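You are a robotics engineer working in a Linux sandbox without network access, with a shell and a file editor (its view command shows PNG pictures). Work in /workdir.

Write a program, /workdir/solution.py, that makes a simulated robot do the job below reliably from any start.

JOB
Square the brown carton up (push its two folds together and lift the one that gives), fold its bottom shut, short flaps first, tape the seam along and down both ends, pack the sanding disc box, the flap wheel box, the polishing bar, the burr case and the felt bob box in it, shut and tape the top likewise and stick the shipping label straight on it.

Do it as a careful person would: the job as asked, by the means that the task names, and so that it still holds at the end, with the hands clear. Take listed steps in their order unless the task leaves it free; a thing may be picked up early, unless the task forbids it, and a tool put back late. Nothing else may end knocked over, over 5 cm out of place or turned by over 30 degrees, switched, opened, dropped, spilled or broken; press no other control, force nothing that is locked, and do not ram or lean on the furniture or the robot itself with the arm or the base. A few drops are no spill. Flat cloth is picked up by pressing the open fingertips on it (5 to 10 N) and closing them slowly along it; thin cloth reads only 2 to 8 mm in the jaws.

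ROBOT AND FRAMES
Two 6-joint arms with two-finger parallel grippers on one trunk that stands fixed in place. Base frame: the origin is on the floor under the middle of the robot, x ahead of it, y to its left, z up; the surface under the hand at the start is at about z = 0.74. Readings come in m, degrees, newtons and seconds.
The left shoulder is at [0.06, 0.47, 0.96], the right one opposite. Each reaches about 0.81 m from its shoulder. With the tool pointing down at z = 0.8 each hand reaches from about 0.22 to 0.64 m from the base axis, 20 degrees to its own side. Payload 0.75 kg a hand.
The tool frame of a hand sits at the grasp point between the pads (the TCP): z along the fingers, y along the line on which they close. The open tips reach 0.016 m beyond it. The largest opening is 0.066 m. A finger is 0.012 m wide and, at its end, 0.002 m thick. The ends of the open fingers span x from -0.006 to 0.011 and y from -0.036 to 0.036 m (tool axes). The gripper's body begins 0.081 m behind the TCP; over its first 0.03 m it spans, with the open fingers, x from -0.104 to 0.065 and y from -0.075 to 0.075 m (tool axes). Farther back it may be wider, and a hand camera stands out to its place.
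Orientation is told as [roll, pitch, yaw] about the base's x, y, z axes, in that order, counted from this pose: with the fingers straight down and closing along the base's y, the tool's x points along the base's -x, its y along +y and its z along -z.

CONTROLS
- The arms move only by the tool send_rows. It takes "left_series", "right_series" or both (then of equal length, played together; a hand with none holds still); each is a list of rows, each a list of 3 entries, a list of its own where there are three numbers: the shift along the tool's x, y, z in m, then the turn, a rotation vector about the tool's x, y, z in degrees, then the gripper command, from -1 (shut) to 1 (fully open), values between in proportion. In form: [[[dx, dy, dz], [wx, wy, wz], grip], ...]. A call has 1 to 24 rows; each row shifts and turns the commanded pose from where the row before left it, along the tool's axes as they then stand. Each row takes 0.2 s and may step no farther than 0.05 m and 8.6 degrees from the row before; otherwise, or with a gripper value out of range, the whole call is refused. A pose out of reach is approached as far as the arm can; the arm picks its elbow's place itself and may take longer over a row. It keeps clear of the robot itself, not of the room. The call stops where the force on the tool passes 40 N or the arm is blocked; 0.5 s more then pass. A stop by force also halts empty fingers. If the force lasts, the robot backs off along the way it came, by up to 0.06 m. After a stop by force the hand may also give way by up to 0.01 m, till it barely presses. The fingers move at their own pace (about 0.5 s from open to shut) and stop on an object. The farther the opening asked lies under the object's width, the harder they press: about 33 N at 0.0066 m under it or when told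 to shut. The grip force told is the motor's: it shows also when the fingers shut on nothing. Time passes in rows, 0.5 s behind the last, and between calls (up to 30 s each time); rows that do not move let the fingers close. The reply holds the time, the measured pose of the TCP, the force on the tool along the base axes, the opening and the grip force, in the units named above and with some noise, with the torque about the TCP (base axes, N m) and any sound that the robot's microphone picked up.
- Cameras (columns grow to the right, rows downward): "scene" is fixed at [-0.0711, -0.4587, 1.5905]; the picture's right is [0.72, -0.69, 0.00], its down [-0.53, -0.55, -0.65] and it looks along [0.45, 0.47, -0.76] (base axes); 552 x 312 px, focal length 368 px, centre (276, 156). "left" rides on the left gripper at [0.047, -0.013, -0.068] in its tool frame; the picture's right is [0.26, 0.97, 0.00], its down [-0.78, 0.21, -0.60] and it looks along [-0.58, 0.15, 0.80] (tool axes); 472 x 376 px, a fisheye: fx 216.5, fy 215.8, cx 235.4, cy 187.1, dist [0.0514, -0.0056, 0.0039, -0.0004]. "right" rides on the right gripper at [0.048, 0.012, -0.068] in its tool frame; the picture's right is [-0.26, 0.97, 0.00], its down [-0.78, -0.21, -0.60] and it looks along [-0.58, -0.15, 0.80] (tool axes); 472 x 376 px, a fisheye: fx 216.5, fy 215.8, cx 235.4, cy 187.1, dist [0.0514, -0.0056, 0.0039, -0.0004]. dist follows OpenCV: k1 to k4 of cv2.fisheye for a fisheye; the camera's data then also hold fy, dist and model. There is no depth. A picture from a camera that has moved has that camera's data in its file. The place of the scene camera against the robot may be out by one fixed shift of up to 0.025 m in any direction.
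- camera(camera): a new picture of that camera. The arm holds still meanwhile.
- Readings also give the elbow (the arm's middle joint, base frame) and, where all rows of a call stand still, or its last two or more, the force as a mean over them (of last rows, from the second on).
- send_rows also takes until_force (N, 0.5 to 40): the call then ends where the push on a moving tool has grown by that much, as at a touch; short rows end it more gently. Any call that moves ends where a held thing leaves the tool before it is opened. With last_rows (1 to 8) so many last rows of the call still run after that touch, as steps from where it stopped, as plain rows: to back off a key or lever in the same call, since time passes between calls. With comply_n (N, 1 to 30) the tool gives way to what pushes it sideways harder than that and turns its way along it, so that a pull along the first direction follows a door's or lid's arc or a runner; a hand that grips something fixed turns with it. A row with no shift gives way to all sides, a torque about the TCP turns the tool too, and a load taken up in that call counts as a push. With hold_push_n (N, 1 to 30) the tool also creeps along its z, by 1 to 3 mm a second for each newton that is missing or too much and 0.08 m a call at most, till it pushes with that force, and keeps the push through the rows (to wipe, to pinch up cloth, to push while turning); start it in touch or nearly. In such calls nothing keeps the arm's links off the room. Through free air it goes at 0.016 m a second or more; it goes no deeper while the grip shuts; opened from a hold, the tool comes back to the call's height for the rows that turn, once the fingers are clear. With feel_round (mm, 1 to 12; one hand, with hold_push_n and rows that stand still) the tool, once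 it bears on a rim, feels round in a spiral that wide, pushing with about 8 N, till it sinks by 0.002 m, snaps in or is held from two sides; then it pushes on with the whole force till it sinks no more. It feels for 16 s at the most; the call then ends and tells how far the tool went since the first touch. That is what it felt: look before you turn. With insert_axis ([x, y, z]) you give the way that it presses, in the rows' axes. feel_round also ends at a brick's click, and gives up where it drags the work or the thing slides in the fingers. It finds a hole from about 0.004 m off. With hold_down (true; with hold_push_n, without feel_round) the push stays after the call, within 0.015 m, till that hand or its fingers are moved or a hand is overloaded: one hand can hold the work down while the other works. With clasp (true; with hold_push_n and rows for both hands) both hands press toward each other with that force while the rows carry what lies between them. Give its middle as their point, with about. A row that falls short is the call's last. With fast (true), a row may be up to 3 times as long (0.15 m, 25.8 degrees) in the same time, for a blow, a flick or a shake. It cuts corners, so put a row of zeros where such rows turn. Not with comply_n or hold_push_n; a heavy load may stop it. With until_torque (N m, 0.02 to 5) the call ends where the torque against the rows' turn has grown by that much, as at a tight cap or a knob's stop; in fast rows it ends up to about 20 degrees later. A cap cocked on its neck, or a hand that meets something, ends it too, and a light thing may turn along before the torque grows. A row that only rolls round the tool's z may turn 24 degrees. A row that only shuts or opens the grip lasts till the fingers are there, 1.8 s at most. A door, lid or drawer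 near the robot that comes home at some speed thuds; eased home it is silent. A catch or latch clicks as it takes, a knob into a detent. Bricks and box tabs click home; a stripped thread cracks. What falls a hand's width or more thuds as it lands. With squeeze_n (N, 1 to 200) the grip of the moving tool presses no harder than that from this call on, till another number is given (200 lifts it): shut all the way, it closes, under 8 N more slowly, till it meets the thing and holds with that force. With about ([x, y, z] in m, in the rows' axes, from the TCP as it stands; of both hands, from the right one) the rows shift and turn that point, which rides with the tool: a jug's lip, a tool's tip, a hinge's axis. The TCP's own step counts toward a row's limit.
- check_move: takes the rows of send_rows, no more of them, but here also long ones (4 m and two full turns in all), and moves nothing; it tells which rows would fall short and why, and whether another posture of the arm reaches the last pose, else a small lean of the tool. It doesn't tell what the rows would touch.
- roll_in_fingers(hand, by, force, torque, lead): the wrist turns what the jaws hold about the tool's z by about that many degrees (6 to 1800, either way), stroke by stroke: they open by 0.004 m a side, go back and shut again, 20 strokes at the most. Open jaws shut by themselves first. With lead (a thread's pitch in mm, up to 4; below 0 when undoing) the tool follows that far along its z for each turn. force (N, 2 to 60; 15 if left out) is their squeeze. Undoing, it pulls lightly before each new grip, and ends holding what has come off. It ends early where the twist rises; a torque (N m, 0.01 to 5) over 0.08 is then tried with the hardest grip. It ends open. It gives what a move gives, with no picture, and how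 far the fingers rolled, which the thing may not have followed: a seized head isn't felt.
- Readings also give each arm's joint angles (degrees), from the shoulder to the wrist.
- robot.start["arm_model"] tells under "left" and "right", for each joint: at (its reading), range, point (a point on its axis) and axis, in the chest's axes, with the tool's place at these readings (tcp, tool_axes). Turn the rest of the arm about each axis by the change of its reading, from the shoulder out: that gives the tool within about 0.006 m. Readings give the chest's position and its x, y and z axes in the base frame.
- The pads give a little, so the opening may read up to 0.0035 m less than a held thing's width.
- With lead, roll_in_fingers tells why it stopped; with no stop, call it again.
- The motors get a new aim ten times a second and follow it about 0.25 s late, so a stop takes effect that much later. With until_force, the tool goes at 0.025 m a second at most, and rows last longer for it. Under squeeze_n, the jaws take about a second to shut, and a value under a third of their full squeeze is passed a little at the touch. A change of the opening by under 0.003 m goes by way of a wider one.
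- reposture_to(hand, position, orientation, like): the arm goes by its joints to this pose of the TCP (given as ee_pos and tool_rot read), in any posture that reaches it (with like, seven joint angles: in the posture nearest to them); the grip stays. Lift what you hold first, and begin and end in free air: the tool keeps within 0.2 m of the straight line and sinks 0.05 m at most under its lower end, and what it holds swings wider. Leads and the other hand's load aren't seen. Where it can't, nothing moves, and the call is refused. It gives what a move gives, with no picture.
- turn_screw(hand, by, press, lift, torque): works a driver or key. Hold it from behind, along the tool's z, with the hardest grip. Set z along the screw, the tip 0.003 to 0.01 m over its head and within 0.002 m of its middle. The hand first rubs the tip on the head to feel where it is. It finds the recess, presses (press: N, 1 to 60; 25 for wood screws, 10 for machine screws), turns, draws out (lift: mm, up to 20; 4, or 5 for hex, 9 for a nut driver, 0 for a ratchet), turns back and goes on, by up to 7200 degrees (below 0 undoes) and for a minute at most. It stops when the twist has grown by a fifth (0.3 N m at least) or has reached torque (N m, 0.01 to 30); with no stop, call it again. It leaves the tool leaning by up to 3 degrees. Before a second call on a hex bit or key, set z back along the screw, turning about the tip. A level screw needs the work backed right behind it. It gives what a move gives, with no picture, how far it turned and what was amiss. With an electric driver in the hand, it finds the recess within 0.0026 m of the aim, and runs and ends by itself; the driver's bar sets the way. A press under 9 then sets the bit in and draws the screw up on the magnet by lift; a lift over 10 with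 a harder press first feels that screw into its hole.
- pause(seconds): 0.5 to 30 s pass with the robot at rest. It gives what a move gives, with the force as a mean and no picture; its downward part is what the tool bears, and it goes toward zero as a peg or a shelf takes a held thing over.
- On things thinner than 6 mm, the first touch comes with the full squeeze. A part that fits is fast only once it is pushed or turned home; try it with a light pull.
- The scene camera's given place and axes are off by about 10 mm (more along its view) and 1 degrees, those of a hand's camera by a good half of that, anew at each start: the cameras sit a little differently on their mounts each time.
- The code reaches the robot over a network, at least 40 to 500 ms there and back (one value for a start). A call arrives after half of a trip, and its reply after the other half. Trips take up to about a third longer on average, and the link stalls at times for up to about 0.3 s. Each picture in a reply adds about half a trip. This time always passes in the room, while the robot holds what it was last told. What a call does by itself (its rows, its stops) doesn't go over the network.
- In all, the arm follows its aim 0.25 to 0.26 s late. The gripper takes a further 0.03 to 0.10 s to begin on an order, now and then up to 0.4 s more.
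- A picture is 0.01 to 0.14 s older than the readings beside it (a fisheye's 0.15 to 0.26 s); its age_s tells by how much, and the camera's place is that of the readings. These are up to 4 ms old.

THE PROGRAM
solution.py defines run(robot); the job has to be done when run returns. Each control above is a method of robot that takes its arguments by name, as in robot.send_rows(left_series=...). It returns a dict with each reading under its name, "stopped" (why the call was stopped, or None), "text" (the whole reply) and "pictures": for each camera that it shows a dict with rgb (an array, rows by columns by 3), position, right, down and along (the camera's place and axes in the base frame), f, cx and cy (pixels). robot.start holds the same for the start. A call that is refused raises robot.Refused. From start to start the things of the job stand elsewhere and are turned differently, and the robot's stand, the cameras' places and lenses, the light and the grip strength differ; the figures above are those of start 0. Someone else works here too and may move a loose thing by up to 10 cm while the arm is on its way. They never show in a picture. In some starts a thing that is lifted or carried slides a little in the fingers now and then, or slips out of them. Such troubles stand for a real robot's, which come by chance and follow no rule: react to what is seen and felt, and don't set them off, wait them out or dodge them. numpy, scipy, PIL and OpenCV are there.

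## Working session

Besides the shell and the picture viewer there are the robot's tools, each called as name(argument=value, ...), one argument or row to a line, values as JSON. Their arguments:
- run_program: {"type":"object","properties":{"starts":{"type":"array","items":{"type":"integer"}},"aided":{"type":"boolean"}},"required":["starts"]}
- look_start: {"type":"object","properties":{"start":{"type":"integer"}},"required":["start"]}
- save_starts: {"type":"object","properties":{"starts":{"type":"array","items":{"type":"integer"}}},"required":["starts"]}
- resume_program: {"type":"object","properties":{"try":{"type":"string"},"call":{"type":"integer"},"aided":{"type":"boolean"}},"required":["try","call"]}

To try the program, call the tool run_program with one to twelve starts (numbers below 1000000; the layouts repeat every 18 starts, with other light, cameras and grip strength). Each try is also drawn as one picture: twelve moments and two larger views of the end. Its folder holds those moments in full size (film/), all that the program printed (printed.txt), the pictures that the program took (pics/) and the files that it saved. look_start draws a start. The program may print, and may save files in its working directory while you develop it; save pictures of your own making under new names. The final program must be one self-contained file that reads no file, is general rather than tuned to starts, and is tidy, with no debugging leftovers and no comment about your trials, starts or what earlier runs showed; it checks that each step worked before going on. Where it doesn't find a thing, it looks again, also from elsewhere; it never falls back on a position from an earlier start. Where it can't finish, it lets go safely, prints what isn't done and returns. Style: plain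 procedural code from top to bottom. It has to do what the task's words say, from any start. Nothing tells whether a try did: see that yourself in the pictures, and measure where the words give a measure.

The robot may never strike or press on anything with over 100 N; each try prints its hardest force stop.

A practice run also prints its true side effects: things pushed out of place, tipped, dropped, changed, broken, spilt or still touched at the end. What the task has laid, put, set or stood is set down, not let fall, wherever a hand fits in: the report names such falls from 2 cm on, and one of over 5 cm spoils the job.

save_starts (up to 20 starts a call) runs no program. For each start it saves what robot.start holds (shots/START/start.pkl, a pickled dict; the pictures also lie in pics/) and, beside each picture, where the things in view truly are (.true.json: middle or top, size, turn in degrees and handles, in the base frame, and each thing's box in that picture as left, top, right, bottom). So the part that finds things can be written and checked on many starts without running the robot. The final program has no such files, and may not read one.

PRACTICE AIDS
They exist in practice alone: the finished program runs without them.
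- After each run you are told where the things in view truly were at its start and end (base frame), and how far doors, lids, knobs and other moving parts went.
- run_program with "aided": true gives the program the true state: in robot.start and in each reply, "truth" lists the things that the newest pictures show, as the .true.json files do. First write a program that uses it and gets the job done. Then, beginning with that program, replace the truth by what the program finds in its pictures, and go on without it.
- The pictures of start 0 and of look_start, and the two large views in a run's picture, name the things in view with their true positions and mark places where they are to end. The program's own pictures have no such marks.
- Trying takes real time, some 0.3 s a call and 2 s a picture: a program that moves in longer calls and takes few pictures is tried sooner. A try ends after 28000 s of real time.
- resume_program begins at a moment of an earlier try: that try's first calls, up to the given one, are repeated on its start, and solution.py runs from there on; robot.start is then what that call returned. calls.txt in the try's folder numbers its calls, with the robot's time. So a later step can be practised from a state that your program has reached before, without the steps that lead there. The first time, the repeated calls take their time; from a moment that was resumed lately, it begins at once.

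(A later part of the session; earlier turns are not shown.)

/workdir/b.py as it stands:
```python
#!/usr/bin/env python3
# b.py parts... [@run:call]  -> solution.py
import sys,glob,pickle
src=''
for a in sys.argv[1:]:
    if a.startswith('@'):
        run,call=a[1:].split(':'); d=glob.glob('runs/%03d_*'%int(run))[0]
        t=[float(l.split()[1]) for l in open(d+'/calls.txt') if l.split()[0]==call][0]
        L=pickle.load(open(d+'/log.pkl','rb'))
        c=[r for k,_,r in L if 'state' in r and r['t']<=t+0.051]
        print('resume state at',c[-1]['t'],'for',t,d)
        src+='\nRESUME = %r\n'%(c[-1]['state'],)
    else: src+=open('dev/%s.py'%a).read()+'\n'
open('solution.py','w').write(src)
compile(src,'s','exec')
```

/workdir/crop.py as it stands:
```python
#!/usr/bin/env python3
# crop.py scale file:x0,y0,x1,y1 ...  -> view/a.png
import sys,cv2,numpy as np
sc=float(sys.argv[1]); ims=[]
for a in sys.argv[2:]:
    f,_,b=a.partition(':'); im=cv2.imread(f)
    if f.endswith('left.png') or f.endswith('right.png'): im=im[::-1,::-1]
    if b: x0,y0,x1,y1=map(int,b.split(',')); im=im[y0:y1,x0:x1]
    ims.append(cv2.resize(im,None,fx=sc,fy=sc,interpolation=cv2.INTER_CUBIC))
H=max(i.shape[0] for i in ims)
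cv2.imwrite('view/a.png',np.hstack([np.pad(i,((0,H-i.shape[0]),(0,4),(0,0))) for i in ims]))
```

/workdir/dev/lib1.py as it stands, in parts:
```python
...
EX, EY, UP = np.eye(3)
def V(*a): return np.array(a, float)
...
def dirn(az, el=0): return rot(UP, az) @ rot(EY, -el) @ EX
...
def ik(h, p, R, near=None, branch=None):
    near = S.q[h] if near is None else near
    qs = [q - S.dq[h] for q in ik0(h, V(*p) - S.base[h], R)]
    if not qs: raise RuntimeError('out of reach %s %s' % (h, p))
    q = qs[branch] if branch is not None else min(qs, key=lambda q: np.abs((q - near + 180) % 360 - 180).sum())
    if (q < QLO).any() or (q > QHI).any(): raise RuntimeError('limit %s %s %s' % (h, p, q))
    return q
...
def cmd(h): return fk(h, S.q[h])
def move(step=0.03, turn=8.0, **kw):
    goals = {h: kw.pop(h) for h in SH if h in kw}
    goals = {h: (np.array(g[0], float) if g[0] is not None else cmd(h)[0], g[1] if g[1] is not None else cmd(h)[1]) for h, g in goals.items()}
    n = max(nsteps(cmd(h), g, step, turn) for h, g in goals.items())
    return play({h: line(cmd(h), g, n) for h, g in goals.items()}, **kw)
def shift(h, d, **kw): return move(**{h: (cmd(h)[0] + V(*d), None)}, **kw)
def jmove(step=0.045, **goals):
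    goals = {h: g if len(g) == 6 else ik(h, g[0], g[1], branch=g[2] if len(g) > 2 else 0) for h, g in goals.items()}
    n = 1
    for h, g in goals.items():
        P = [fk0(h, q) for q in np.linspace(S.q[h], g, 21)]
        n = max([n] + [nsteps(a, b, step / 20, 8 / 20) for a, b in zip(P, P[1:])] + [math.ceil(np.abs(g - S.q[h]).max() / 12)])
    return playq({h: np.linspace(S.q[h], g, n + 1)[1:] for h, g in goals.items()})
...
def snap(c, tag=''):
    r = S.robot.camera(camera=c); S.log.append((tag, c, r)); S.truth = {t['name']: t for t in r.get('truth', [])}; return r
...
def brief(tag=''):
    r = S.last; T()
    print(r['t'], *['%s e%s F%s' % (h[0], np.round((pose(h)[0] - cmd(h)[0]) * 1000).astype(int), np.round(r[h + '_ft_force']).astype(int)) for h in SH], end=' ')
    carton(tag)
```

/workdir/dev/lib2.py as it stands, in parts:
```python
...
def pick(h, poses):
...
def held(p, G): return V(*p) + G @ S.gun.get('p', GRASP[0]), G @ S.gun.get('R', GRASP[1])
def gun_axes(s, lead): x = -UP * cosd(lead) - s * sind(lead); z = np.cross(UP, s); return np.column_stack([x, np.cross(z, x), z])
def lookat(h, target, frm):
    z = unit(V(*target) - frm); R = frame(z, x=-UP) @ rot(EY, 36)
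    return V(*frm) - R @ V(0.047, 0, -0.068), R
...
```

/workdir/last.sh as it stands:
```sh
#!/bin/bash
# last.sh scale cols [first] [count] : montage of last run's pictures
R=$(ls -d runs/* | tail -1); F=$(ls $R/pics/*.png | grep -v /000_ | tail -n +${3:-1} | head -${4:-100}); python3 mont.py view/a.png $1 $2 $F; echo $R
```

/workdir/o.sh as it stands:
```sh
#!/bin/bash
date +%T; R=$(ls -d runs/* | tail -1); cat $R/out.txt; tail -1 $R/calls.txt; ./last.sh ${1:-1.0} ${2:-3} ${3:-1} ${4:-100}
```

```bash
cd /workdir && ./o.sh 0.9 4 7 16 | cut -c1-150
```

```text
00:12:55
[0.3678 0.0358 0.8649] -85.44873669980754 92.4
223.8 l e[ 1  1 -2] F[-4  3 -2] r e[ 0  0 -4] F[ 1  0 24]  fbf=90 lbf=90 lw=91 rbf=91 rw=91 [([0.284, 0.044, 0.864], -87.0, 90)]
225.6 l e[0 2 0] F[-7  5 -1] r e[-1  0 -4] F[ 1  0 26]  fbf=90 lbf=90 lw=91 rbf=91 rw=91 [([0.284, 0.045, 0.864], -87.0, 90)]
228.6 l e[ 2  2 -3] F[13 -5  2] r e[-2  1 -4] F[-4 -4 29] 30 bbf=24 fbf=90 ftf=2 lbf=91 lw=91 rbf=91 rw=91 [([0.283, 0.045, 0.864], -87.0, 90)]
230.6 l e[ 0  3 -4] F[ 8 -3  6] r e[-2  1 -3] F[-1 -2 27] 60 bbf=59 fbf=90 ftf=2 lbf=91 lw=91 rbf=91 rw=91 [([0.283, 0.045, 0.864], -87.0, 90)]
232.8 l e[-1  2 -1] F[ 2 -1  8] r e[-2  1 -3] F[ 0 -1 25] 90 bbf=90 fbf=90 ftf=2 lbf=91 lw=91 rbf=91 rw=91 [([0.283, 0.045, 0.864], -87.0, 90)]
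244.4 l e[0 0 1] F[-1 -1 -3] r e[-1 -1  1] F[ 0  1 -3]  bbf=53 fbf=53 ftf=2 lbf=88 lw=91 rbf=88 rw=91 [([0.275, 0.04, 0.864], -86.0, 90)]
[0.3515 0.0458 0.864 ] -85.9678695378843 90.6
264.0 l e[ 2  2 -2] F[ 1  0 -3] r e[ 0  1 -4] F[-8 -5 -1] slid bbf=52 fbf=52 lbf=87 lw=90 rbf=87 rw=90 [([0.305, -0.079, 0.864], -28.0, 90)]
[ 0.3421 -0.0119  0.864 ] -28.0 90
274.7 l e[-1  2 -4] F[-2  1 15] r e[-2  0 -4] F[ 0 -1  2] hold bbf=90 fbf=90 lbf=90 lw=90 rbf=90 [([0.305, -0.078, 0.864], -29.0, 90)]
281.5  tilt -0.0 swing 0.9 [-0.188  0.034 -0.009] 0.022 e [-3.  3. -4.] F [-1.3, -1.3, 5.4]
284.5  tilt 29.9 swing -0.1 [-0.194  0.033 -0.009] 0.022 e [-1.  0. -7.] F [0.3, 1.1, -7.0]
287.3  tilt 48.9 swing -0.0 [-0.197  0.033 -0.012] 0.0219 e [-1. -1. -9.] F [0.6, 0.6, -7.7]
288.7  tilt 48.3 swing 0.0 [-0.197  0.033 -0.013] 0.0218 e [-1. -1. -8.] F [0.4, 0.7, -7.1]
294.4  tilt 47.9 swing 0.3 [-0.199  0.033 -0.01 ] 0.0218 e [-1. -1.  5.] F [-6.1, -4.4, -6.5]
295.8  tilt 47.8 swing 0.1 [-0.2    0.033 -0.011] 0.0218 e [ 1. -1.  5.] F [0.7, 0.5, -2.4]
297.6  tilt 47.7 swing -0.5 [-0.199  0.032 -0.012] 0.0218 e [-1. -1.  2.] F [10.8, 3.0, -2.1]
297.6 l e[-1  2 -4] F[-3  3 18] r e[-1 -1  2] F[11  3 -2]  bbf=90 fbf=90 lbf=90 lw=90 rbf=90 [([0.305, -0.078, 0.864], -29.0, 90)]
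300.7  tilt 47.7 swing -0.7 [-0.199  0.031 -0.01 ] 0.0218 e [-6.  3.  7.] F [0.8, 0.1, -7.5]
302.7  tilt 48.0 swing -0.6 [-0.199  0.031 -0.01 ] 0.0218 e [ 1. -1. -8.] F [7.5, 6.3, -0.4]
306.1  tilt 47.6 swing -0.5 [-0.198  0.032 -0.01 ] 0.0218 e [-0. -2. -3.] F [5.1, 6.3, 0.6]
306.1 l e[-1  2 -4] F[-1  1 18] r e[ 0 -2 -3] F[5 6 1]  bbf=90 fbf=90 lbf=90 lw=90 rbf=90 [([0.305, -0.078, 0.864], -29.0, 90)]
   >> 309.0 ['heard: rip']
309.0 l e[-1  0  0] F[ 0 -1 -4] r e[-1 -2 -1] F[4 5 1] left up bbf=88 fbf=88 lbf=90 lw=90 rbf=90 [([0.305, -0.078, 0.864], -29.0, 90)]
314.6 l e[1 1 0] F[ 3 -3 -1] r e[-2 -2  0] F[3 4 0]  bbf=88 fbf=88 lbf=90 lw=90 rbf=90 [([0.305, -0.078, 0.864], -29.0, 90)]
   >> 320.7 ['heard: rip, rip, rip']
   >> 325.5 ['heard: rip, rip']
325.5  tilt 48.1 swing -0.6 [-0.197  0.031 -0.009] 0.0218 e [-5.  1. -5.] F [0.5, -7.9, -5.4]
325.5 l e[1 3 0] F[ 2 -2 -2] r e[-5  1 -5] F[ 0 -8 -5]  bbf=88 fbf=88 lbf=90 lw=90 [([0.305, -0.078, 0.864], -29.0, 90)]
328.4  tilt 47.9 swing -0.4 [-0.197  0.03  -0.009] 0.0218 e [ 2. -1.  3.] F [2.3, -9.3, -5.5]
328.4 l e[1 3 0] F[ 1 -1 -3] r e[ 2 -1  3] F[ 2 -9 -6]  bbf=88 fbf=88 lbf=90 lw=90 rbf=90 [([0.306, -0.078, 0.864], -29.0, 90)]
331.8  tilt 47.7 swing 0.0 [-0.197  0.031 -0.009] 0.0218 e [ 2. -1.  3.] F [-1.7, -0.7, -1.3]
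331.8 l e[1 3 0] F[ 1 -3 -1] r e[ 2 -1  3] F[-2 -1 -1]  bbf=88 fbf=88 lbf=90 lw=90 rbf=90 [([0.312, -0.081, 0.864], -28.0, 90)]
333.7  tilt 48.4 swing -0.3 [-0.197  0.03  -0.009] 0.0218 e [ 3. -2.  3.] F [-2.0, 9.2, -4.6]
333.7 l e[1 3 0] F[ 2 -2 -1] r e[ 3 -2  3] F[-2  9 -5]  bbf=88 fbf=88 lbf=90 lw=90 rbf=90 [([0.313, -0.082, 0.864], -28.0, 90)]
335.5  tilt 47.7 swing 0.5 [-0.197  0.032 -0.01 ] 0.0218 e [ 4. -2.  3.] F [-2.1, 8.8, -3.5]
335.5 l e[1 3 0] F[ 2 -2 -2] r e[ 4 -2  3] F[-2  9 -4]  bbf=88 fbf=88 lbf=90 lw=90 rbf=90 [([0.313, -0.082, 0.864], -28.0, 90)]
337.4  tilt 47.5 swing 0.2 [-0.198  0.032 -0.009] 0.0218 e [ 3. -2.  4.] F [-1.6, 8.6, -3.9]
337.4 l e[1 3 0] F[ 1 -2 -1] r e[ 3 -2  4] F[-2  9 -4]  bbf=88 fbf=88 lbf=90 lw=90 rbf=90 [([0.314, -0.082, 0.864], -28.0, 90)]
339.2  tilt 47.5 swing 0.6 [-0.197  0.032 -0.01 ] 0.0218 e [ 3. -0.  4.] F [-0.8, 8.3, -3.3]
339.2 l e[1 3 0] F[ 1  0 -2] r e[3 0 4] F[-1  8 -3]  bbf=88 fbf=88 lbf=90 lw=90 rbf=90 [([0.323, -0.087, 0.864], -27.0, 90)]
157 339.5 s camera
runs/032_start13
```

View /workdir/view/a.png

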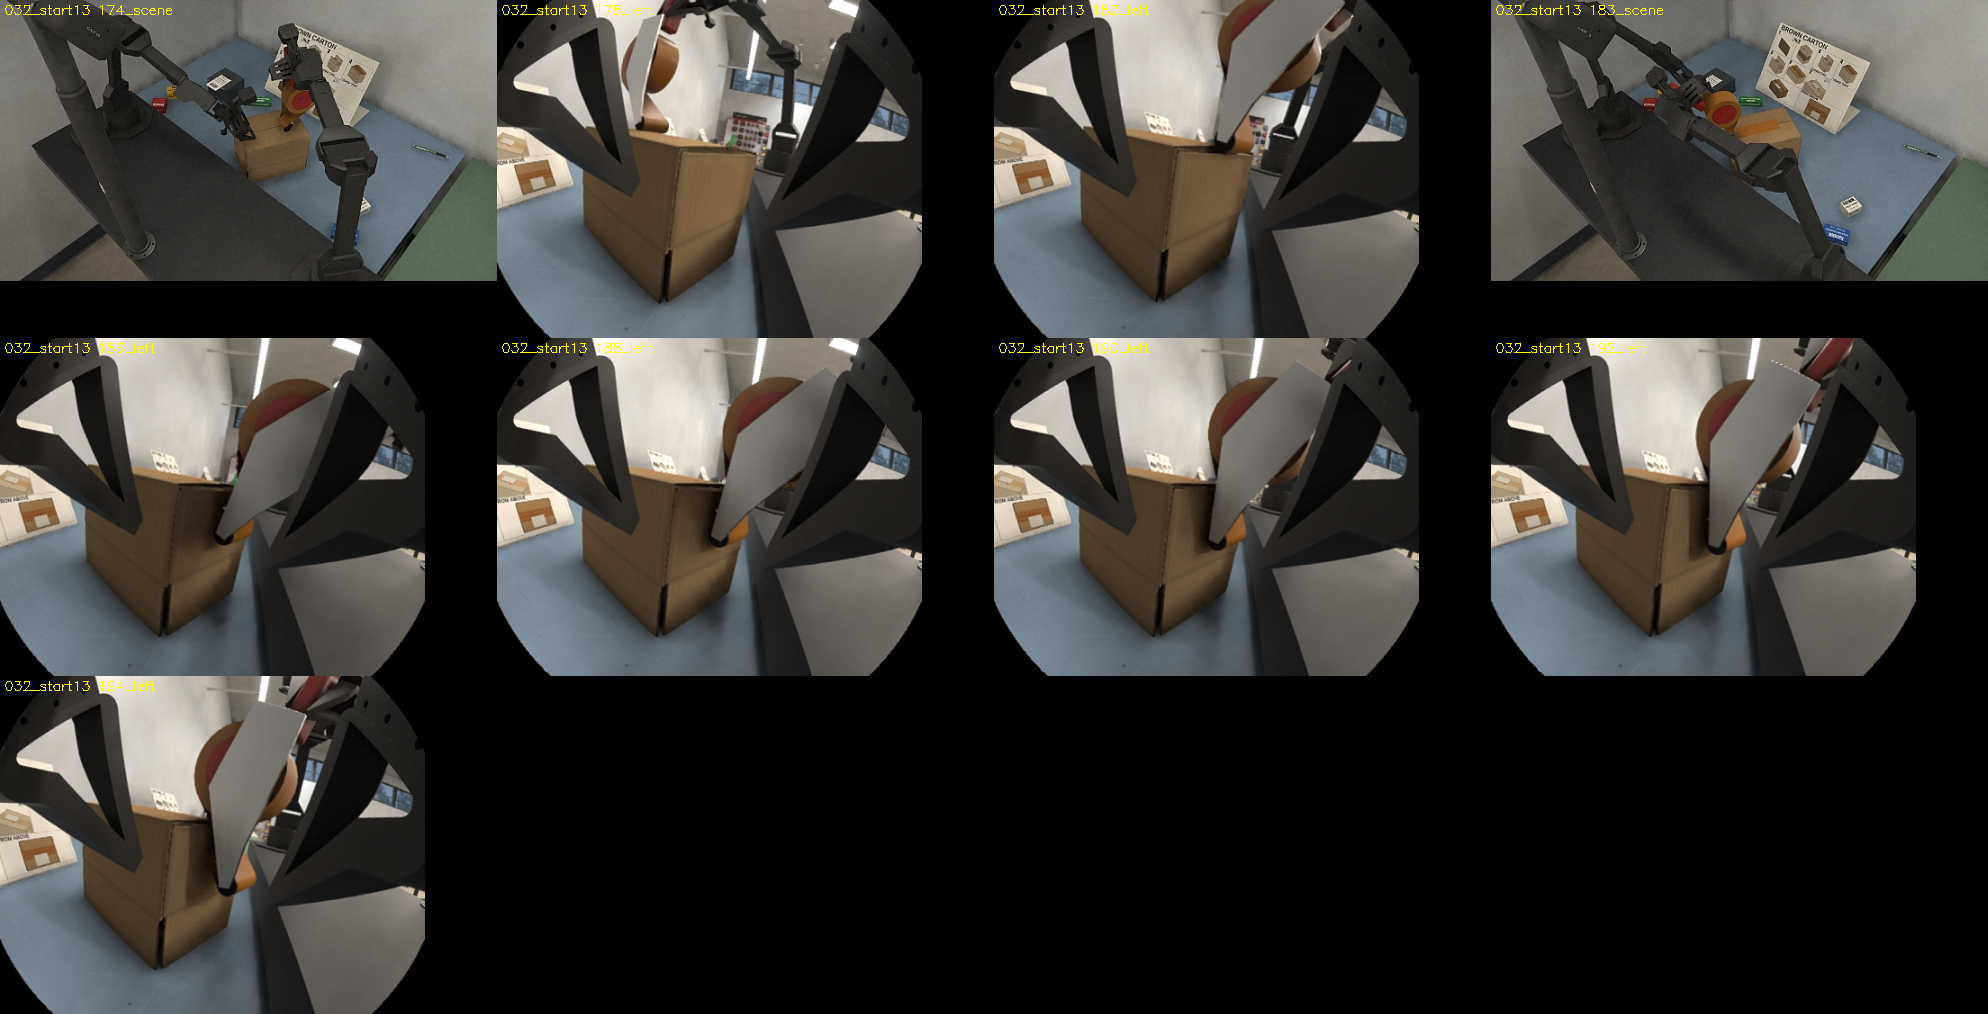

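```bash
cd /workdir && P=runs/032_start13/pics; ./crop.py 4 $P/186_left.png:180,130,320,280 $P/192_left.png:180,130,320,280 $P/194_left.png:180,130,320,280; tail -22 runs/032_start13/calls.txt | tr '\n' ';'
```

```text
136 306.1 s send_rows;137 306.4 s camera;138 306.9 s camera;139 309.0 s send_rows;140 310.5 s send_rows;141 314.6 s send_rows;142 314.9 s camera;143 320.7 s send_rows;144 325.5 s send_rows;145 325.8 s camera;146 326.3 s camera;147 328.4 s send_rows;148 331.8 s send_rows;149 332.1 s camera;150 333.7 s send_rows;151 334.0 s camera;152 335.5 s send_rows;153 335.8 s camera;154 337.4 s send_rows;155 337.7 s camera;156 339.2 s send_rows;157 339.5 s camera;
```

View /workdir/view/a.png

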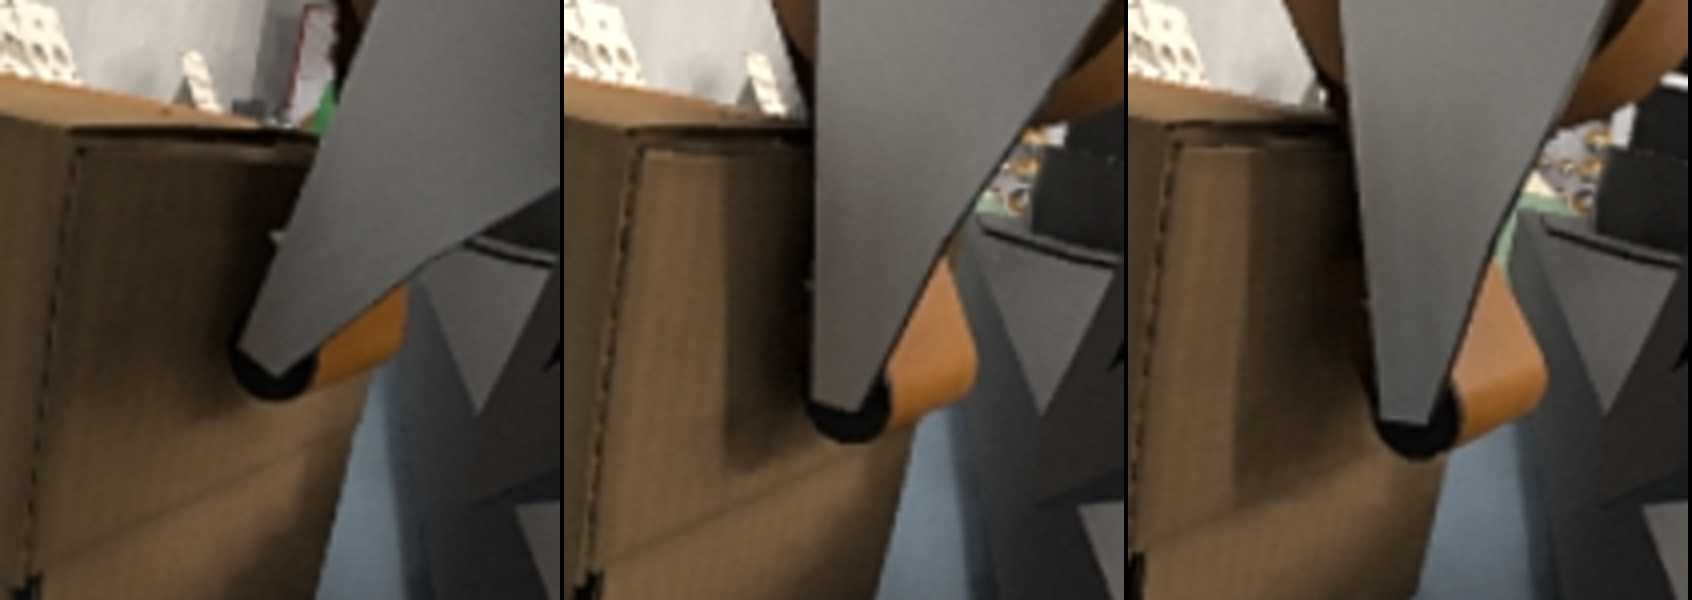

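```bash
cd /workdir
cat > dev/e15.py <<'E'
def main():
    c, u = V(0.358, -0.019, 0.864), dirn(-27); v = np.cross(UP, u)
    jmove(left=pick('left', [lookat('left', c - u * 0.11 + UP * 0.0, c - u * 0.125 + v * 0.17 + UP * 0.02)])); snap('left'); snap('scene')
    for d in ([-0.01, -0.01], [-0.01, -0.01], [-0.015, 0], [-0.02, 0.02], [0, 0.04]):
        shift('right', d[0] * u + d[1] * UP, step=0.005, push={'right': 0 * u}); brief(); snap('left')
    snap('scene')
E
./b.py lib1 lib2 e15 @32:157 && ./dry.py 32:157 | tail -3
```

```text
resume state at 339.2 for 339.5 runs/032_start13
pick left [-38.  -4. 139. -66.  36. 113.] [-38.  19. 118. -65.  49. 126.] [-38.  19. 118. -65.  49. 126.] [-38.  19. 118. -65.  49. 126.]
 time 11.0
```

resume_program(
  try="032_start13",
  call=157,
  aided=true,
)

```text
start 13: the program ran to its end; ended at 354 s after 14 calls; force stops 0; side effects: to gun is still touched; picture: runs/033_start13/film.png
truly, at the start (base frame, m): brown carton middle [0.345, 0.15, 0.742], turned -90.0 degrees; sanding disc box middle [0.244, 0.519, 0.759], turned 133.0 degrees; brown carton inside top [0.303, 0.15, 0.818], turned -90.0 degrees; flap wheel box middle [0.354, 0.532, 0.758], turned -36.0 degrees; polishing bar middle [0.556, 0.234, 0.753], turned 130.0 degrees; burr case middle [0.271, -0.387, 0.751], turned 114.0 degrees; felt bob box middle [0.384, -0.366, 0.757], turned -19.0 degrees; shipping label middle [0.473, 0.395, 0.815], turned -90.0 degrees; brown carton back wall middle [0.345, 0.0, 0.751], turned to 178.0 degrees (shut 90.0, open 0.0); brown carton back top flap middle [0.431, 0.0, 0.751], turned to 0.0 degrees (shut 90.0, open 0.0); brown carton back bottom flap middle [0.259, 0.0, 0.751], turned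 to 0.0 degrees (shut 90.0, open 0.0); brown carton front top flap middle [0.431, 0.15, 0.742], turned to 0.0 degrees (shut 90.0, open 0.0); brown carton left wall middle [0.345, 0.185, 0.748], turned to 2.0 degrees (shut 90.0, open 0.0); brown carton front bottom flap middle [0.259, 0.15, 0.742], turned to 0.0 degrees (shut 90.0, open 0.0); brown carton left top flap middle [0.428, 0.185, 0.748], turned to 0.0 degrees (shut 90.0, open 0.0); red tape gun middle [0.363, -0.215, 0.769], turned 0.0 degrees
truly, at the end (base frame, m): brown carton middle [0.323, -0.087, 0.864], turned -27.0 degrees; sanding disc box middle [0.244, 0.519, 0.759], turned 133.0 degrees; brown carton inside top [0.359, -0.019, 0.906], turned -27.0 degrees; flap wheel box middle [0.354, 0.532, 0.758], turned -36.0 degrees; polishing bar middle [0.556, 0.234, 0.753], turned 130.0 degrees; burr case middle [0.271, -0.387, 0.751], turned 114.0 degrees; felt bob box middle [0.384, -0.366, 0.757], turned -19.0 degrees; red tape gun middle [0.166, 0.076, 1.045], turned -25.0 degrees; brown carton left wall middle [0.26, 0.032, 0.864], turned to 89.7 degrees (shut 90.0, open 0.0); brown carton left bottom flap middle [0.293, 0.015, 0.909], turned to 89.6 degrees (shut 90.0, open 0.0); brown carton back wall middle [0.394, 0.049, 0.864], turned to 90.3 degrees (shut 90.0, open 0.0); brown carton left top flap middle [0.26, 0.032, 0.782], turned to -0.0 degrees (shut 90.0, open 0.0); brown carton back bottom flap middle [0.377, 0.015, 0.914], turned to 87.4 degrees (shut 90.0, open 0.0); brown carton back top flap middle [0.394, 0.049, 0.778], turned to 0.1 degrees (shut 90.0, open 0.0); brown carton front bottom flap middle [0.341, -0.053, 0.914], turned to 87.7 degrees (shut 90.0, open 0.0); brown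 carton right bottom flap middle [0.424, -0.053, 0.909], turned to 89.5 degrees (shut 90.0, open 0.0)
truly, parts that move: brown carton back wall turns from 90 (shut) to 0 (open) degrees: 178 at the start, 87.6 to 178 on the way, 90.3 at the end; brown carton back top flap turns from 90 (shut) to 0 (open) degrees: 0 at the start, -0.6 to 0.1 on the way, 0.1 at the end; brown carton back bottom flap turns from 90 (shut) to 0 (open) degrees: 0 at the start, -1.1 to 90.4 on the way, 87.4 at the end; brown carton front top flap turns from 90 (shut) to 0 (open) degrees: 0 at the start, 0 to 1.9 on the way, 1.4 at the end; brown carton left wall turns from 90 (shut) to 0 (open) degrees: 2 at the start, 2 to 92.4 on the way, 89.7 at the end; brown carton front bottom flap turns from 90 (shut) to 0 (open) degrees: 0 at the start, 0 to 90.4 on the way, 87.7 at the end; brown carton left top flap turns from 90 (shut) to 0 (open) degrees: 0 at the start, 0 to 0 on the way, -0 at the end; brown carton right bottom flap turns from 90 (shut) to 0 (open) degrees: 93.3 at the start, 87.2 to 93.3 on the way, 89.5 at the end
```

```bash
cd /workdir && cat > c.sh <<'E'
#!/bin/bash
# c.sh scale x0,y0,x1,y1 camera first count : crops of last run's pictures
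R=$(ls -d runs/* | tail -1); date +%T; cut -c1-160 $R/out.txt; ./crop.py $1 $(ls $R/pics/*_$3.png | tail -n +${4:-2} | head -${5:-8} | sed "s/$/:$2/")
E
chmod +x c.sh; cat crop.py; ./c.sh 2 150,100,320,290 left
```

```text
#!/usr/bin/env python3
# crop.py scale file:x0,y0,x1,y1 ...  -> view/a.png
import sys,cv2,numpy as np
sc=float(sys.argv[1]); ims=[]
for a in sys.argv[2:]:
    f,_,b=a.partition(':'); im=cv2.imread(f)
    if f.endswith('left.png') or f.endswith('right.png'): im=im[::-1,::-1]
    if b: x0,y0,x1,y1=map(int,b.split(',')); im=im[y0:y1,x0:x1]
    ims.append(cv2.resize(im,None,fx=sc,fy=sc,interpolation=cv2.INTER_CUBIC))
H=max(i.shape[0] for i in ims)
cv2.imwrite('view/a.png',np.hstack([np.pad(i,((0,H-i.shape[0]),(0,4),(0,0))) for i in ims]))
00:18:26
   >> 343.4 ['heard: snap']
343.4 l e[ 2  3 -2] F[-4  3  1] r e[-2 -1  0] F[ 0 -5 -4]  bbf=87 fbf=88 lbf=90 lw=90 [([0.323, -0.087, 0.864], -27.0, 90)]
345.3 l e[ 3  2 -2] F[-3  2  2] r e[-1 -1 -1] F[ 0 -5 -4]  bbf=87 fbf=88 lbf=90 lw=90 [([0.323, -0.087, 0.864], -27.0, 90)]
347.4 l e[ 3  2 -1] F[-2  3  1] r e[ 3 -1  6] F[ 2 -8 -6]  bbf=87 fbf=88 lbf=90 lw=90 [([0.323, -0.087, 0.864], -27.0, 90)]
349.8 l e[ 3  2 -1] F[-2  2  1] r e[-1 -1  4] F[ 1 -8 -6]  bbf=87 fbf=88 lbf=90 lw=90 [([0.323, -0.087, 0.864], -27.0, 90)]
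353.0 l e[ 3  2 -2] F[-1  1  1] r e[-2  0  4] F[ 0 -8 -7]  bbf=87 fbf=88 lbf=90 lw=90 [([0.323, -0.087, 0.864], -27.0, 90)]
```

View /workdir/view/a.png

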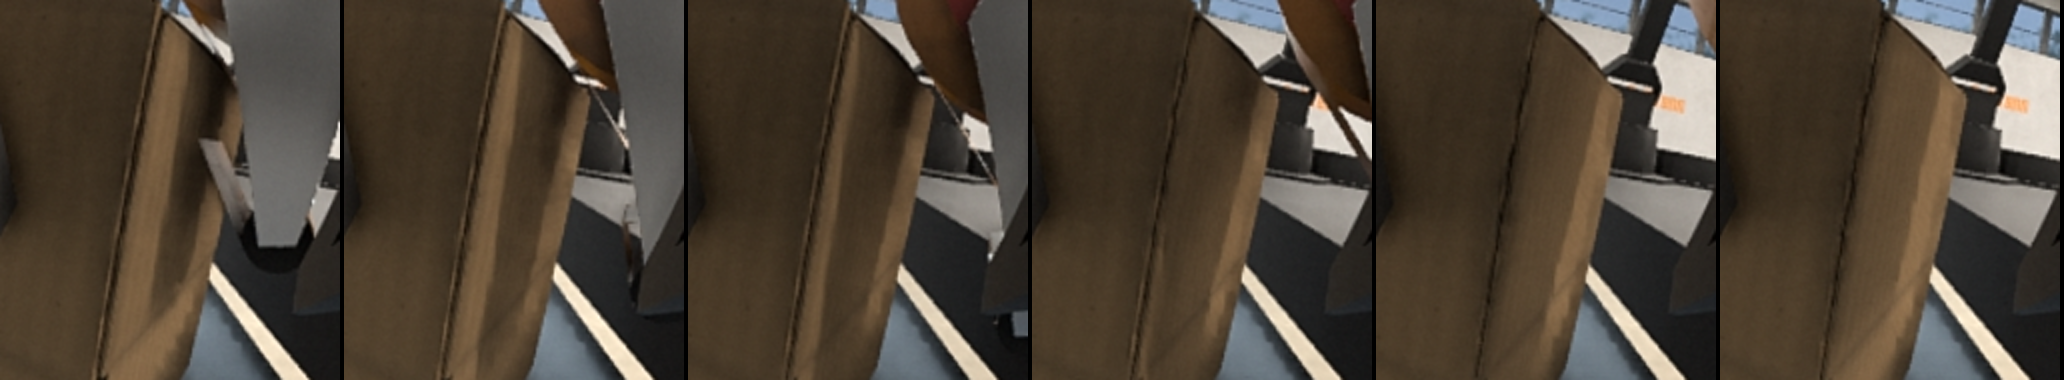

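```bash
cd /workdir && P=runs/033_start13; ls $P/pics/*.png $P/film | tr '\n' ' '; F=($P/pics/*_left.png); G=($P/pics/*_scene.png); ./crop.py 4 ${F[1]}:190,60,340,240 ${F[2]}:190,60,340,240 ${G[-1]}:220,70,380,230
```

```text
runs/033_start13/pics/198_left.png runs/033_start13/pics/200_left.png runs/033_start13/pics/201_scene.png runs/033_start13/pics/203_left.png runs/033_start13/pics/205_left.png runs/033_start13/pics/207_left.png runs/033_start13/pics/209_left.png runs/033_start13/pics/211_left.png runs/033_start13/pics/212_scene.png  runs/033_start13/film: 00_208s.png 01_219s.png 02_231s.png 03_244s.png 04_259s.png 05_275s.png 06_290s.png 07_306s.png 08_325s.png 09_342s.png 10_354s.png 11_354s.png 
```

View /workdir/view/a.png

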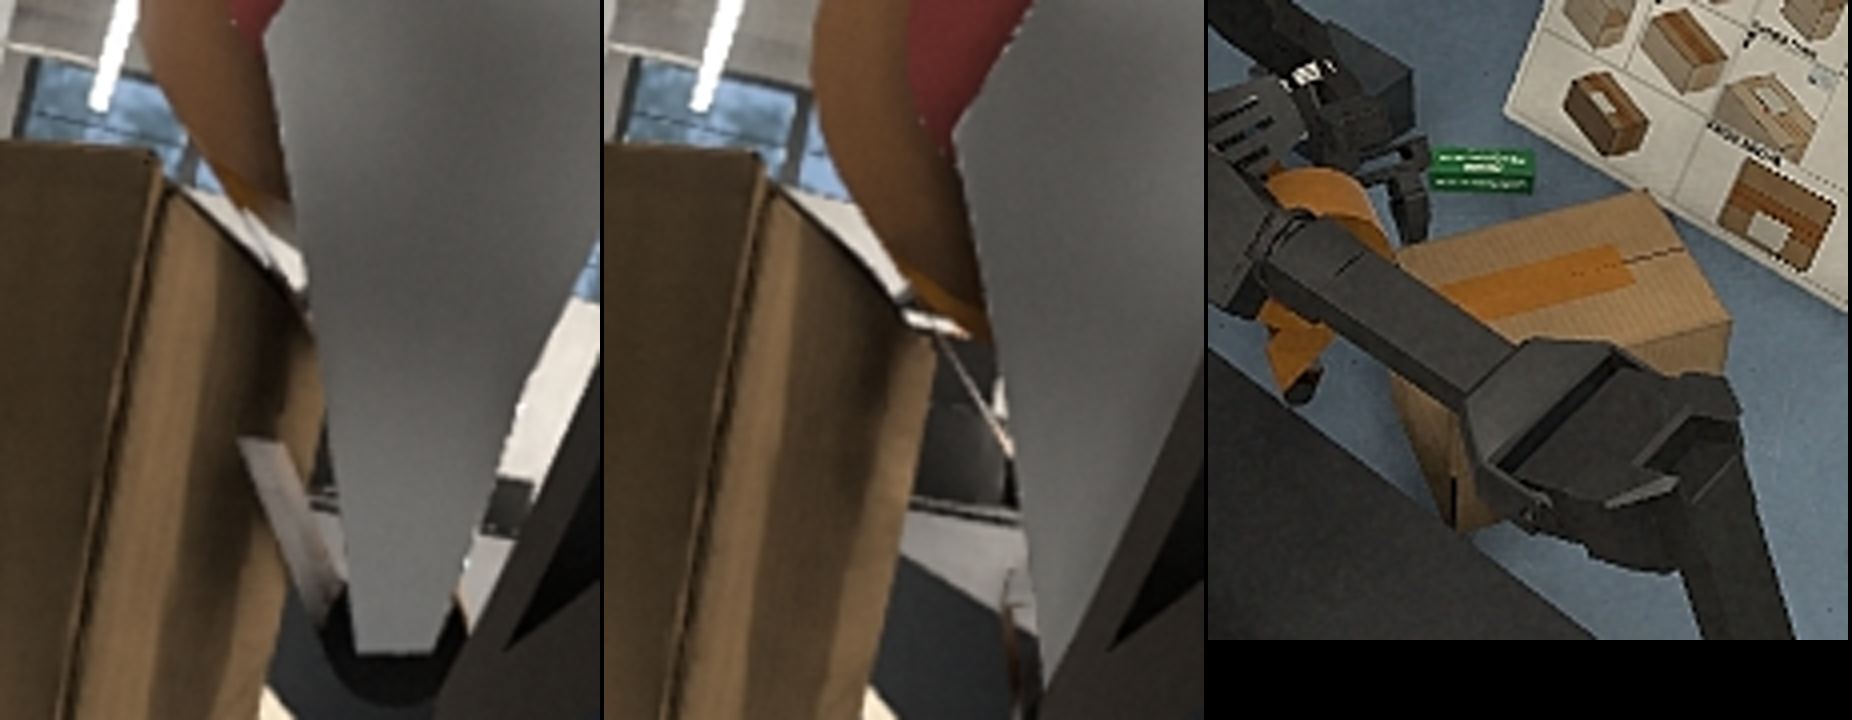

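```bash
cd /workdir && P=runs/032_start13/pics; ls runs/022_start13/pics/*.png | tr '\n' ' ' | sed 's/runs.022_start13.pics.//g'; cut -c1-120 runs/022_start13/out.txt | grep -v tilt | tail -14; ./crop.py 5 $P/178_left.png:120,60,220,170 $P/173_left.png:170,90,290,200 $P/174_scene.png:280,80,370,190
```

```text
167_right.png 171_left.png 174_left.png 175_scene.png 178_left.png 179_scene.png    >> 286.2 ['heard: snap, rip']
286.2 l e[-1  0 -8] F[ 1  1 -2] r e[-1  0 -3] F[-2 -4 -4] left up bbf=90 fbf=90 lbf=90 lw=90 rbf=90 [([0.334, -0.036, 0.
287.4 l e[ 1 -1 -7] F[ 3 -6 -1] r e[-1  0 -3] F[-2 -4 -3] left up bbf=90 fbf=90 lbf=90 lw=90 rbf=90 [([0.334, -0.036, 0.
   >> 290.0 ['heard: rip']
290.0 l e[-7 -4 -1] F[-15  10   3] r e[ 17 -14  -3] F[ 8 -8 -5]  bbf=90 fbf=90 lbf=90 lw=90 rbf=90 rw=90 [([0.334, -0.03
292.3 l e[-3 -3 -1] F[-10   8   4] r e[ 17 -15  -6] F[  2 -13 -14]  bbf=90 btf=4 fbf=90 ftf=2 lbf=90 lw=90 rbf=90 [([0.3
294.9 l e[ 1  2 -8] F[-5  6  1] r e[  9 -12  -3] F[9 3 7]  bbf=90 btf=4 fbf=90 lbf=90 lw=90 [([0.334, -0.036, 0.864], -4
298.4 l e[ 7  7 -9] F[-8 15  0] r e[ 47 -38  -3] F[  4 -24  -1]  bbf=90 btf=7 fbf=90 lbf=90 lw=90 [([0.338, -0.033, 0.86
```

View /workdir/view/a.png

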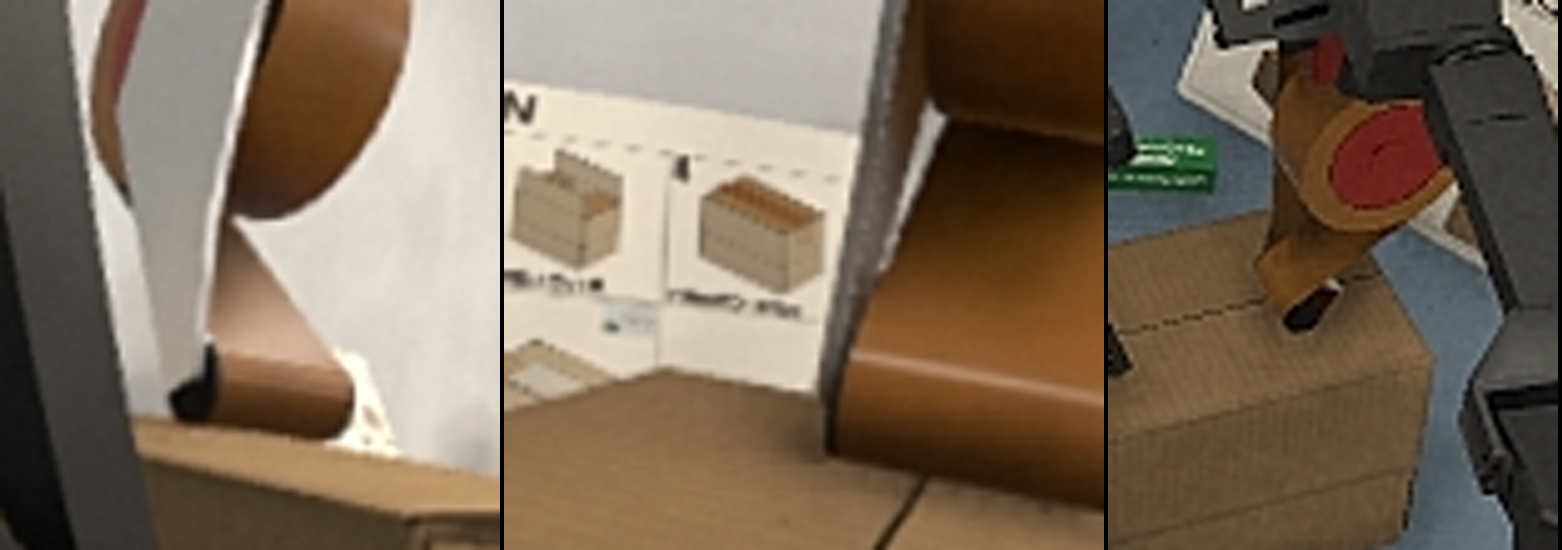

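```bash
cd /workdir
cat > dev/e15.py <<'E'
def main():
    snap('right')
    jmove(left=ik('left', V(0.36, 0.33, 1.0), cmd('left')[1]))
    p = V(0.40, 0.0, 0.99); s = dirn(110)
    move(right=held(V(0.27, 0.03, 0.97), gun_axes(dirn(150), 20)))
    move(right=held(p, gun_axes(s, -20))); z = np.cross(UP, s)
    jmove(left=pick('left', [lookat('left', p, p + z * 0.09 + s * 0.03 + UP * 0.01)])); snap('left'); snap('scene')
    for lead in (-50, -85, 10):
        move(right=held(p, gun_axes(s, lead))); snap('left')
E
./b.py lib1 lib2 e15 @33:171 && ./dry.py 33:171 | tail -3; tail -1 runs/033*/calls.txt
```

```text
resume state at 353.0 for 353.7 runs/033_start13
RuntimeError: out of reach right [ 0.4147 -0.0101  1.1738]

 time 17.5
171 353.7 s camera
```

```bash
cd /workdir && cat > dev/e15.py <<'E'
def main():
    snap('right')
    jmove(left=ik('left', V(0.36, 0.33, 1.0), cmd('left')[1]))
    p = V(0.36, 0.05, 0.97); s = dirn(110)
    move(right=held(V(0.27, 0.03, 0.96), gun_axes(dirn(150), 20)))
    move(right=held(V(0.27, 0.03, 0.96), gun_axes(dirn(135), -25)))
    move(right=held(p, gun_axes(s, -40))); z = np.cross(UP, s)
    jmove(left=pick('left', [lookat('left', p, p + z * 0.09 + s * 0.03 + UP * 0.02)])); snap('left'); snap('scene')
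    for lead in (-65, -90):
        move(right=held(p, gun_axes(s, lead))); snap('left')
E
./b.py lib1 lib2 e15 @33:171 && ./dry.py 33:171 | tail -3
```

```text
resume state at 353.0 for 353.7 runs/033_start13
pick left [ -1.   3. 112. -42.  87. 126.] [-71.  22.  88.  46.  63. -86.] [-71.  22.  88.  46.  63. -86.] [-71.  22.  88.  46.  63. -86.]
 time 18.4
```

```bash
cd /workdir && sed -i 's/p + z \* 0.09 + s \* 0.03 + UP \* 0.02/p + z * 0.135 + s * 0.02 + UP * 0.02/' dev/e15.py && ./b.py lib1 lib2 e15 @33:171 && ./dry.py 33:171 | tail -3
```

```text
resume state at 353.0 for 353.7 runs/033_start13
pick left [ -1.   3. 112. -42.  87. 126.] [-78.  26.  81.  48.  77. -98.] [-78.  26.  81.  48.  77. -98.] [-78.  26.  81.  48.  77. -98.]
 time 18.6
```

resume_program(
  try="033_start13",
  call=171,
  aided=true,
)

```text
start 13: the program ran to its end; ended at 374 s after 13 calls; force stops 0; side effects: to gun is still touched; picture: runs/034_start13/film.png
truly, at the start (base frame, m): brown carton middle [0.345, 0.15, 0.742], turned -90.0 degrees; sanding disc box middle [0.244, 0.519, 0.759], turned 133.0 degrees; brown carton inside top [0.303, 0.15, 0.818], turned -90.0 degrees; flap wheel box middle [0.354, 0.532, 0.758], turned -36.0 degrees; polishing bar middle [0.556, 0.234, 0.753], turned 130.0 degrees; burr case middle [0.271, -0.387, 0.751], turned 114.0 degrees; felt bob box middle [0.384, -0.366, 0.757], turned -19.0 degrees; shipping label middle [0.473, 0.395, 0.815], turned -90.0 degrees; brown carton back wall middle [0.345, 0.0, 0.751], turned to 178.0 degrees (shut 90.0, open 0.0); brown carton back top flap middle [0.431, 0.0, 0.751], turned to 0.0 degrees (shut 90.0, open 0.0); brown carton back bottom flap middle [0.259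, 0.0, 0.751], turned to 0.0 degrees (shut 90.0, open 0.0); brown carton front top flap middle [0.431, 0.15, 0.742], turned to 0.0 degrees (shut 90.0, open 0.0); brown carton left wall middle [0.345, 0.185, 0.748], turned to 2.0 degrees (shut 90.0, open 0.0); brown carton front bottom flap middle [0.259, 0.15, 0.742], turned to 0.0 degrees (shut 90.0, open 0.0); brown carton left top flap middle [0.428, 0.185, 0.748], turned to 0.0 degrees (shut 90.0, open 0.0); red tape gun middle [0.363, -0.215, 0.769], turned 0.0 degrees
truly, at the end (base frame, m): brown carton middle [0.321, -0.056, 0.864], turned -27.0 degrees; sanding disc box middle [0.244, 0.519, 0.759], turned 133.0 degrees; brown carton inside top [0.356, 0.013, 0.906], turned -27.0 degrees; flap wheel box middle [0.354, 0.532, 0.758], turned -36.0 degrees; polishing bar middle [0.556, 0.234, 0.753], turned 130.0 degrees; burr case middle [0.271, -0.387, 0.751], turned 114.0 degrees; felt bob box middle [0.384, -0.366, 0.757], turned -19.0 degrees; shipping label middle [0.473, 0.395, 0.815], turned -90.0 degrees; brown carton left bottom flap middle [0.29, 0.046, 0.908], turned to 90.0 degrees (shut 90.0, open 0.0); red tape gun middle [0.417, -0.086, 0.968], turned 110.0 degrees; brown carton back bottom flap middle [0.374, 0.047, 0.913], turned to 87.4 degrees (shut 90.0, open 0.0); brown carton front bottom flap middle [0.338, -0.021, 0.911], turned to 90.3 degrees (shut 90.0, open 0.0); brown carton left wall middle [0.256, 0.064, 0.863], turned to 89.7 degrees (shut 90.0, open 0.0); brown carton right bottom flap middle [0.422, -0.021, 0.908], turned to 90.0 degrees (shut 90.0, open 0.0); brown carton back wall middle [0.391, 0.081, 0.863], turned to 90.3 degrees (shut 90.0, open 0.0); brown carton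 right wall middle [0.456, -0.038, 0.863], turned to 89.7 degrees (shut 90.0, open 0.0)
truly, parts that move: brown carton back wall turns from 90 (shut) to 0 (open) degrees: 178 at the start, 90.3 to 178 on the way, 90.3 at the end; brown carton back top flap turns from 90 (shut) to 0 (open) degrees: 0 at the start, 0 to 0.1 on the way, 0.1 at the end; brown carton back bottom flap turns from 90 (shut) to 0 (open) degrees: 0 at the start, 0 to 87.5 on the way, 87.4 at the end; brown carton front top flap turns from 90 (shut) to 0 (open) degrees: 0 at the start, -6.1 to 1 on the way, -6.1 at the end; brown carton left wall turns from 90 (shut) to 0 (open) degrees: 2 at the start, 2 to 89.7 on the way, 89.7 at the end; brown carton front bottom flap turns from 90 (shut) to 0 (open) degrees: 0 at the start, 0 to 90.3 on the way, 90.3 at the end; brown carton left top flap turns from 90 (shut) to 0 (open) degrees: 0 at the start, 0 to 0 on the way, -0 at the end; brown carton left bottom flap turns from 90 (shut) to 0 (open) degrees: 89.6 at the start, 89.6 to 90 on the way, 90 at the end
```

```bash
cd /workdir && ./c.sh 3.2 130,80,330,280 left
```

```text
00:21:33
```

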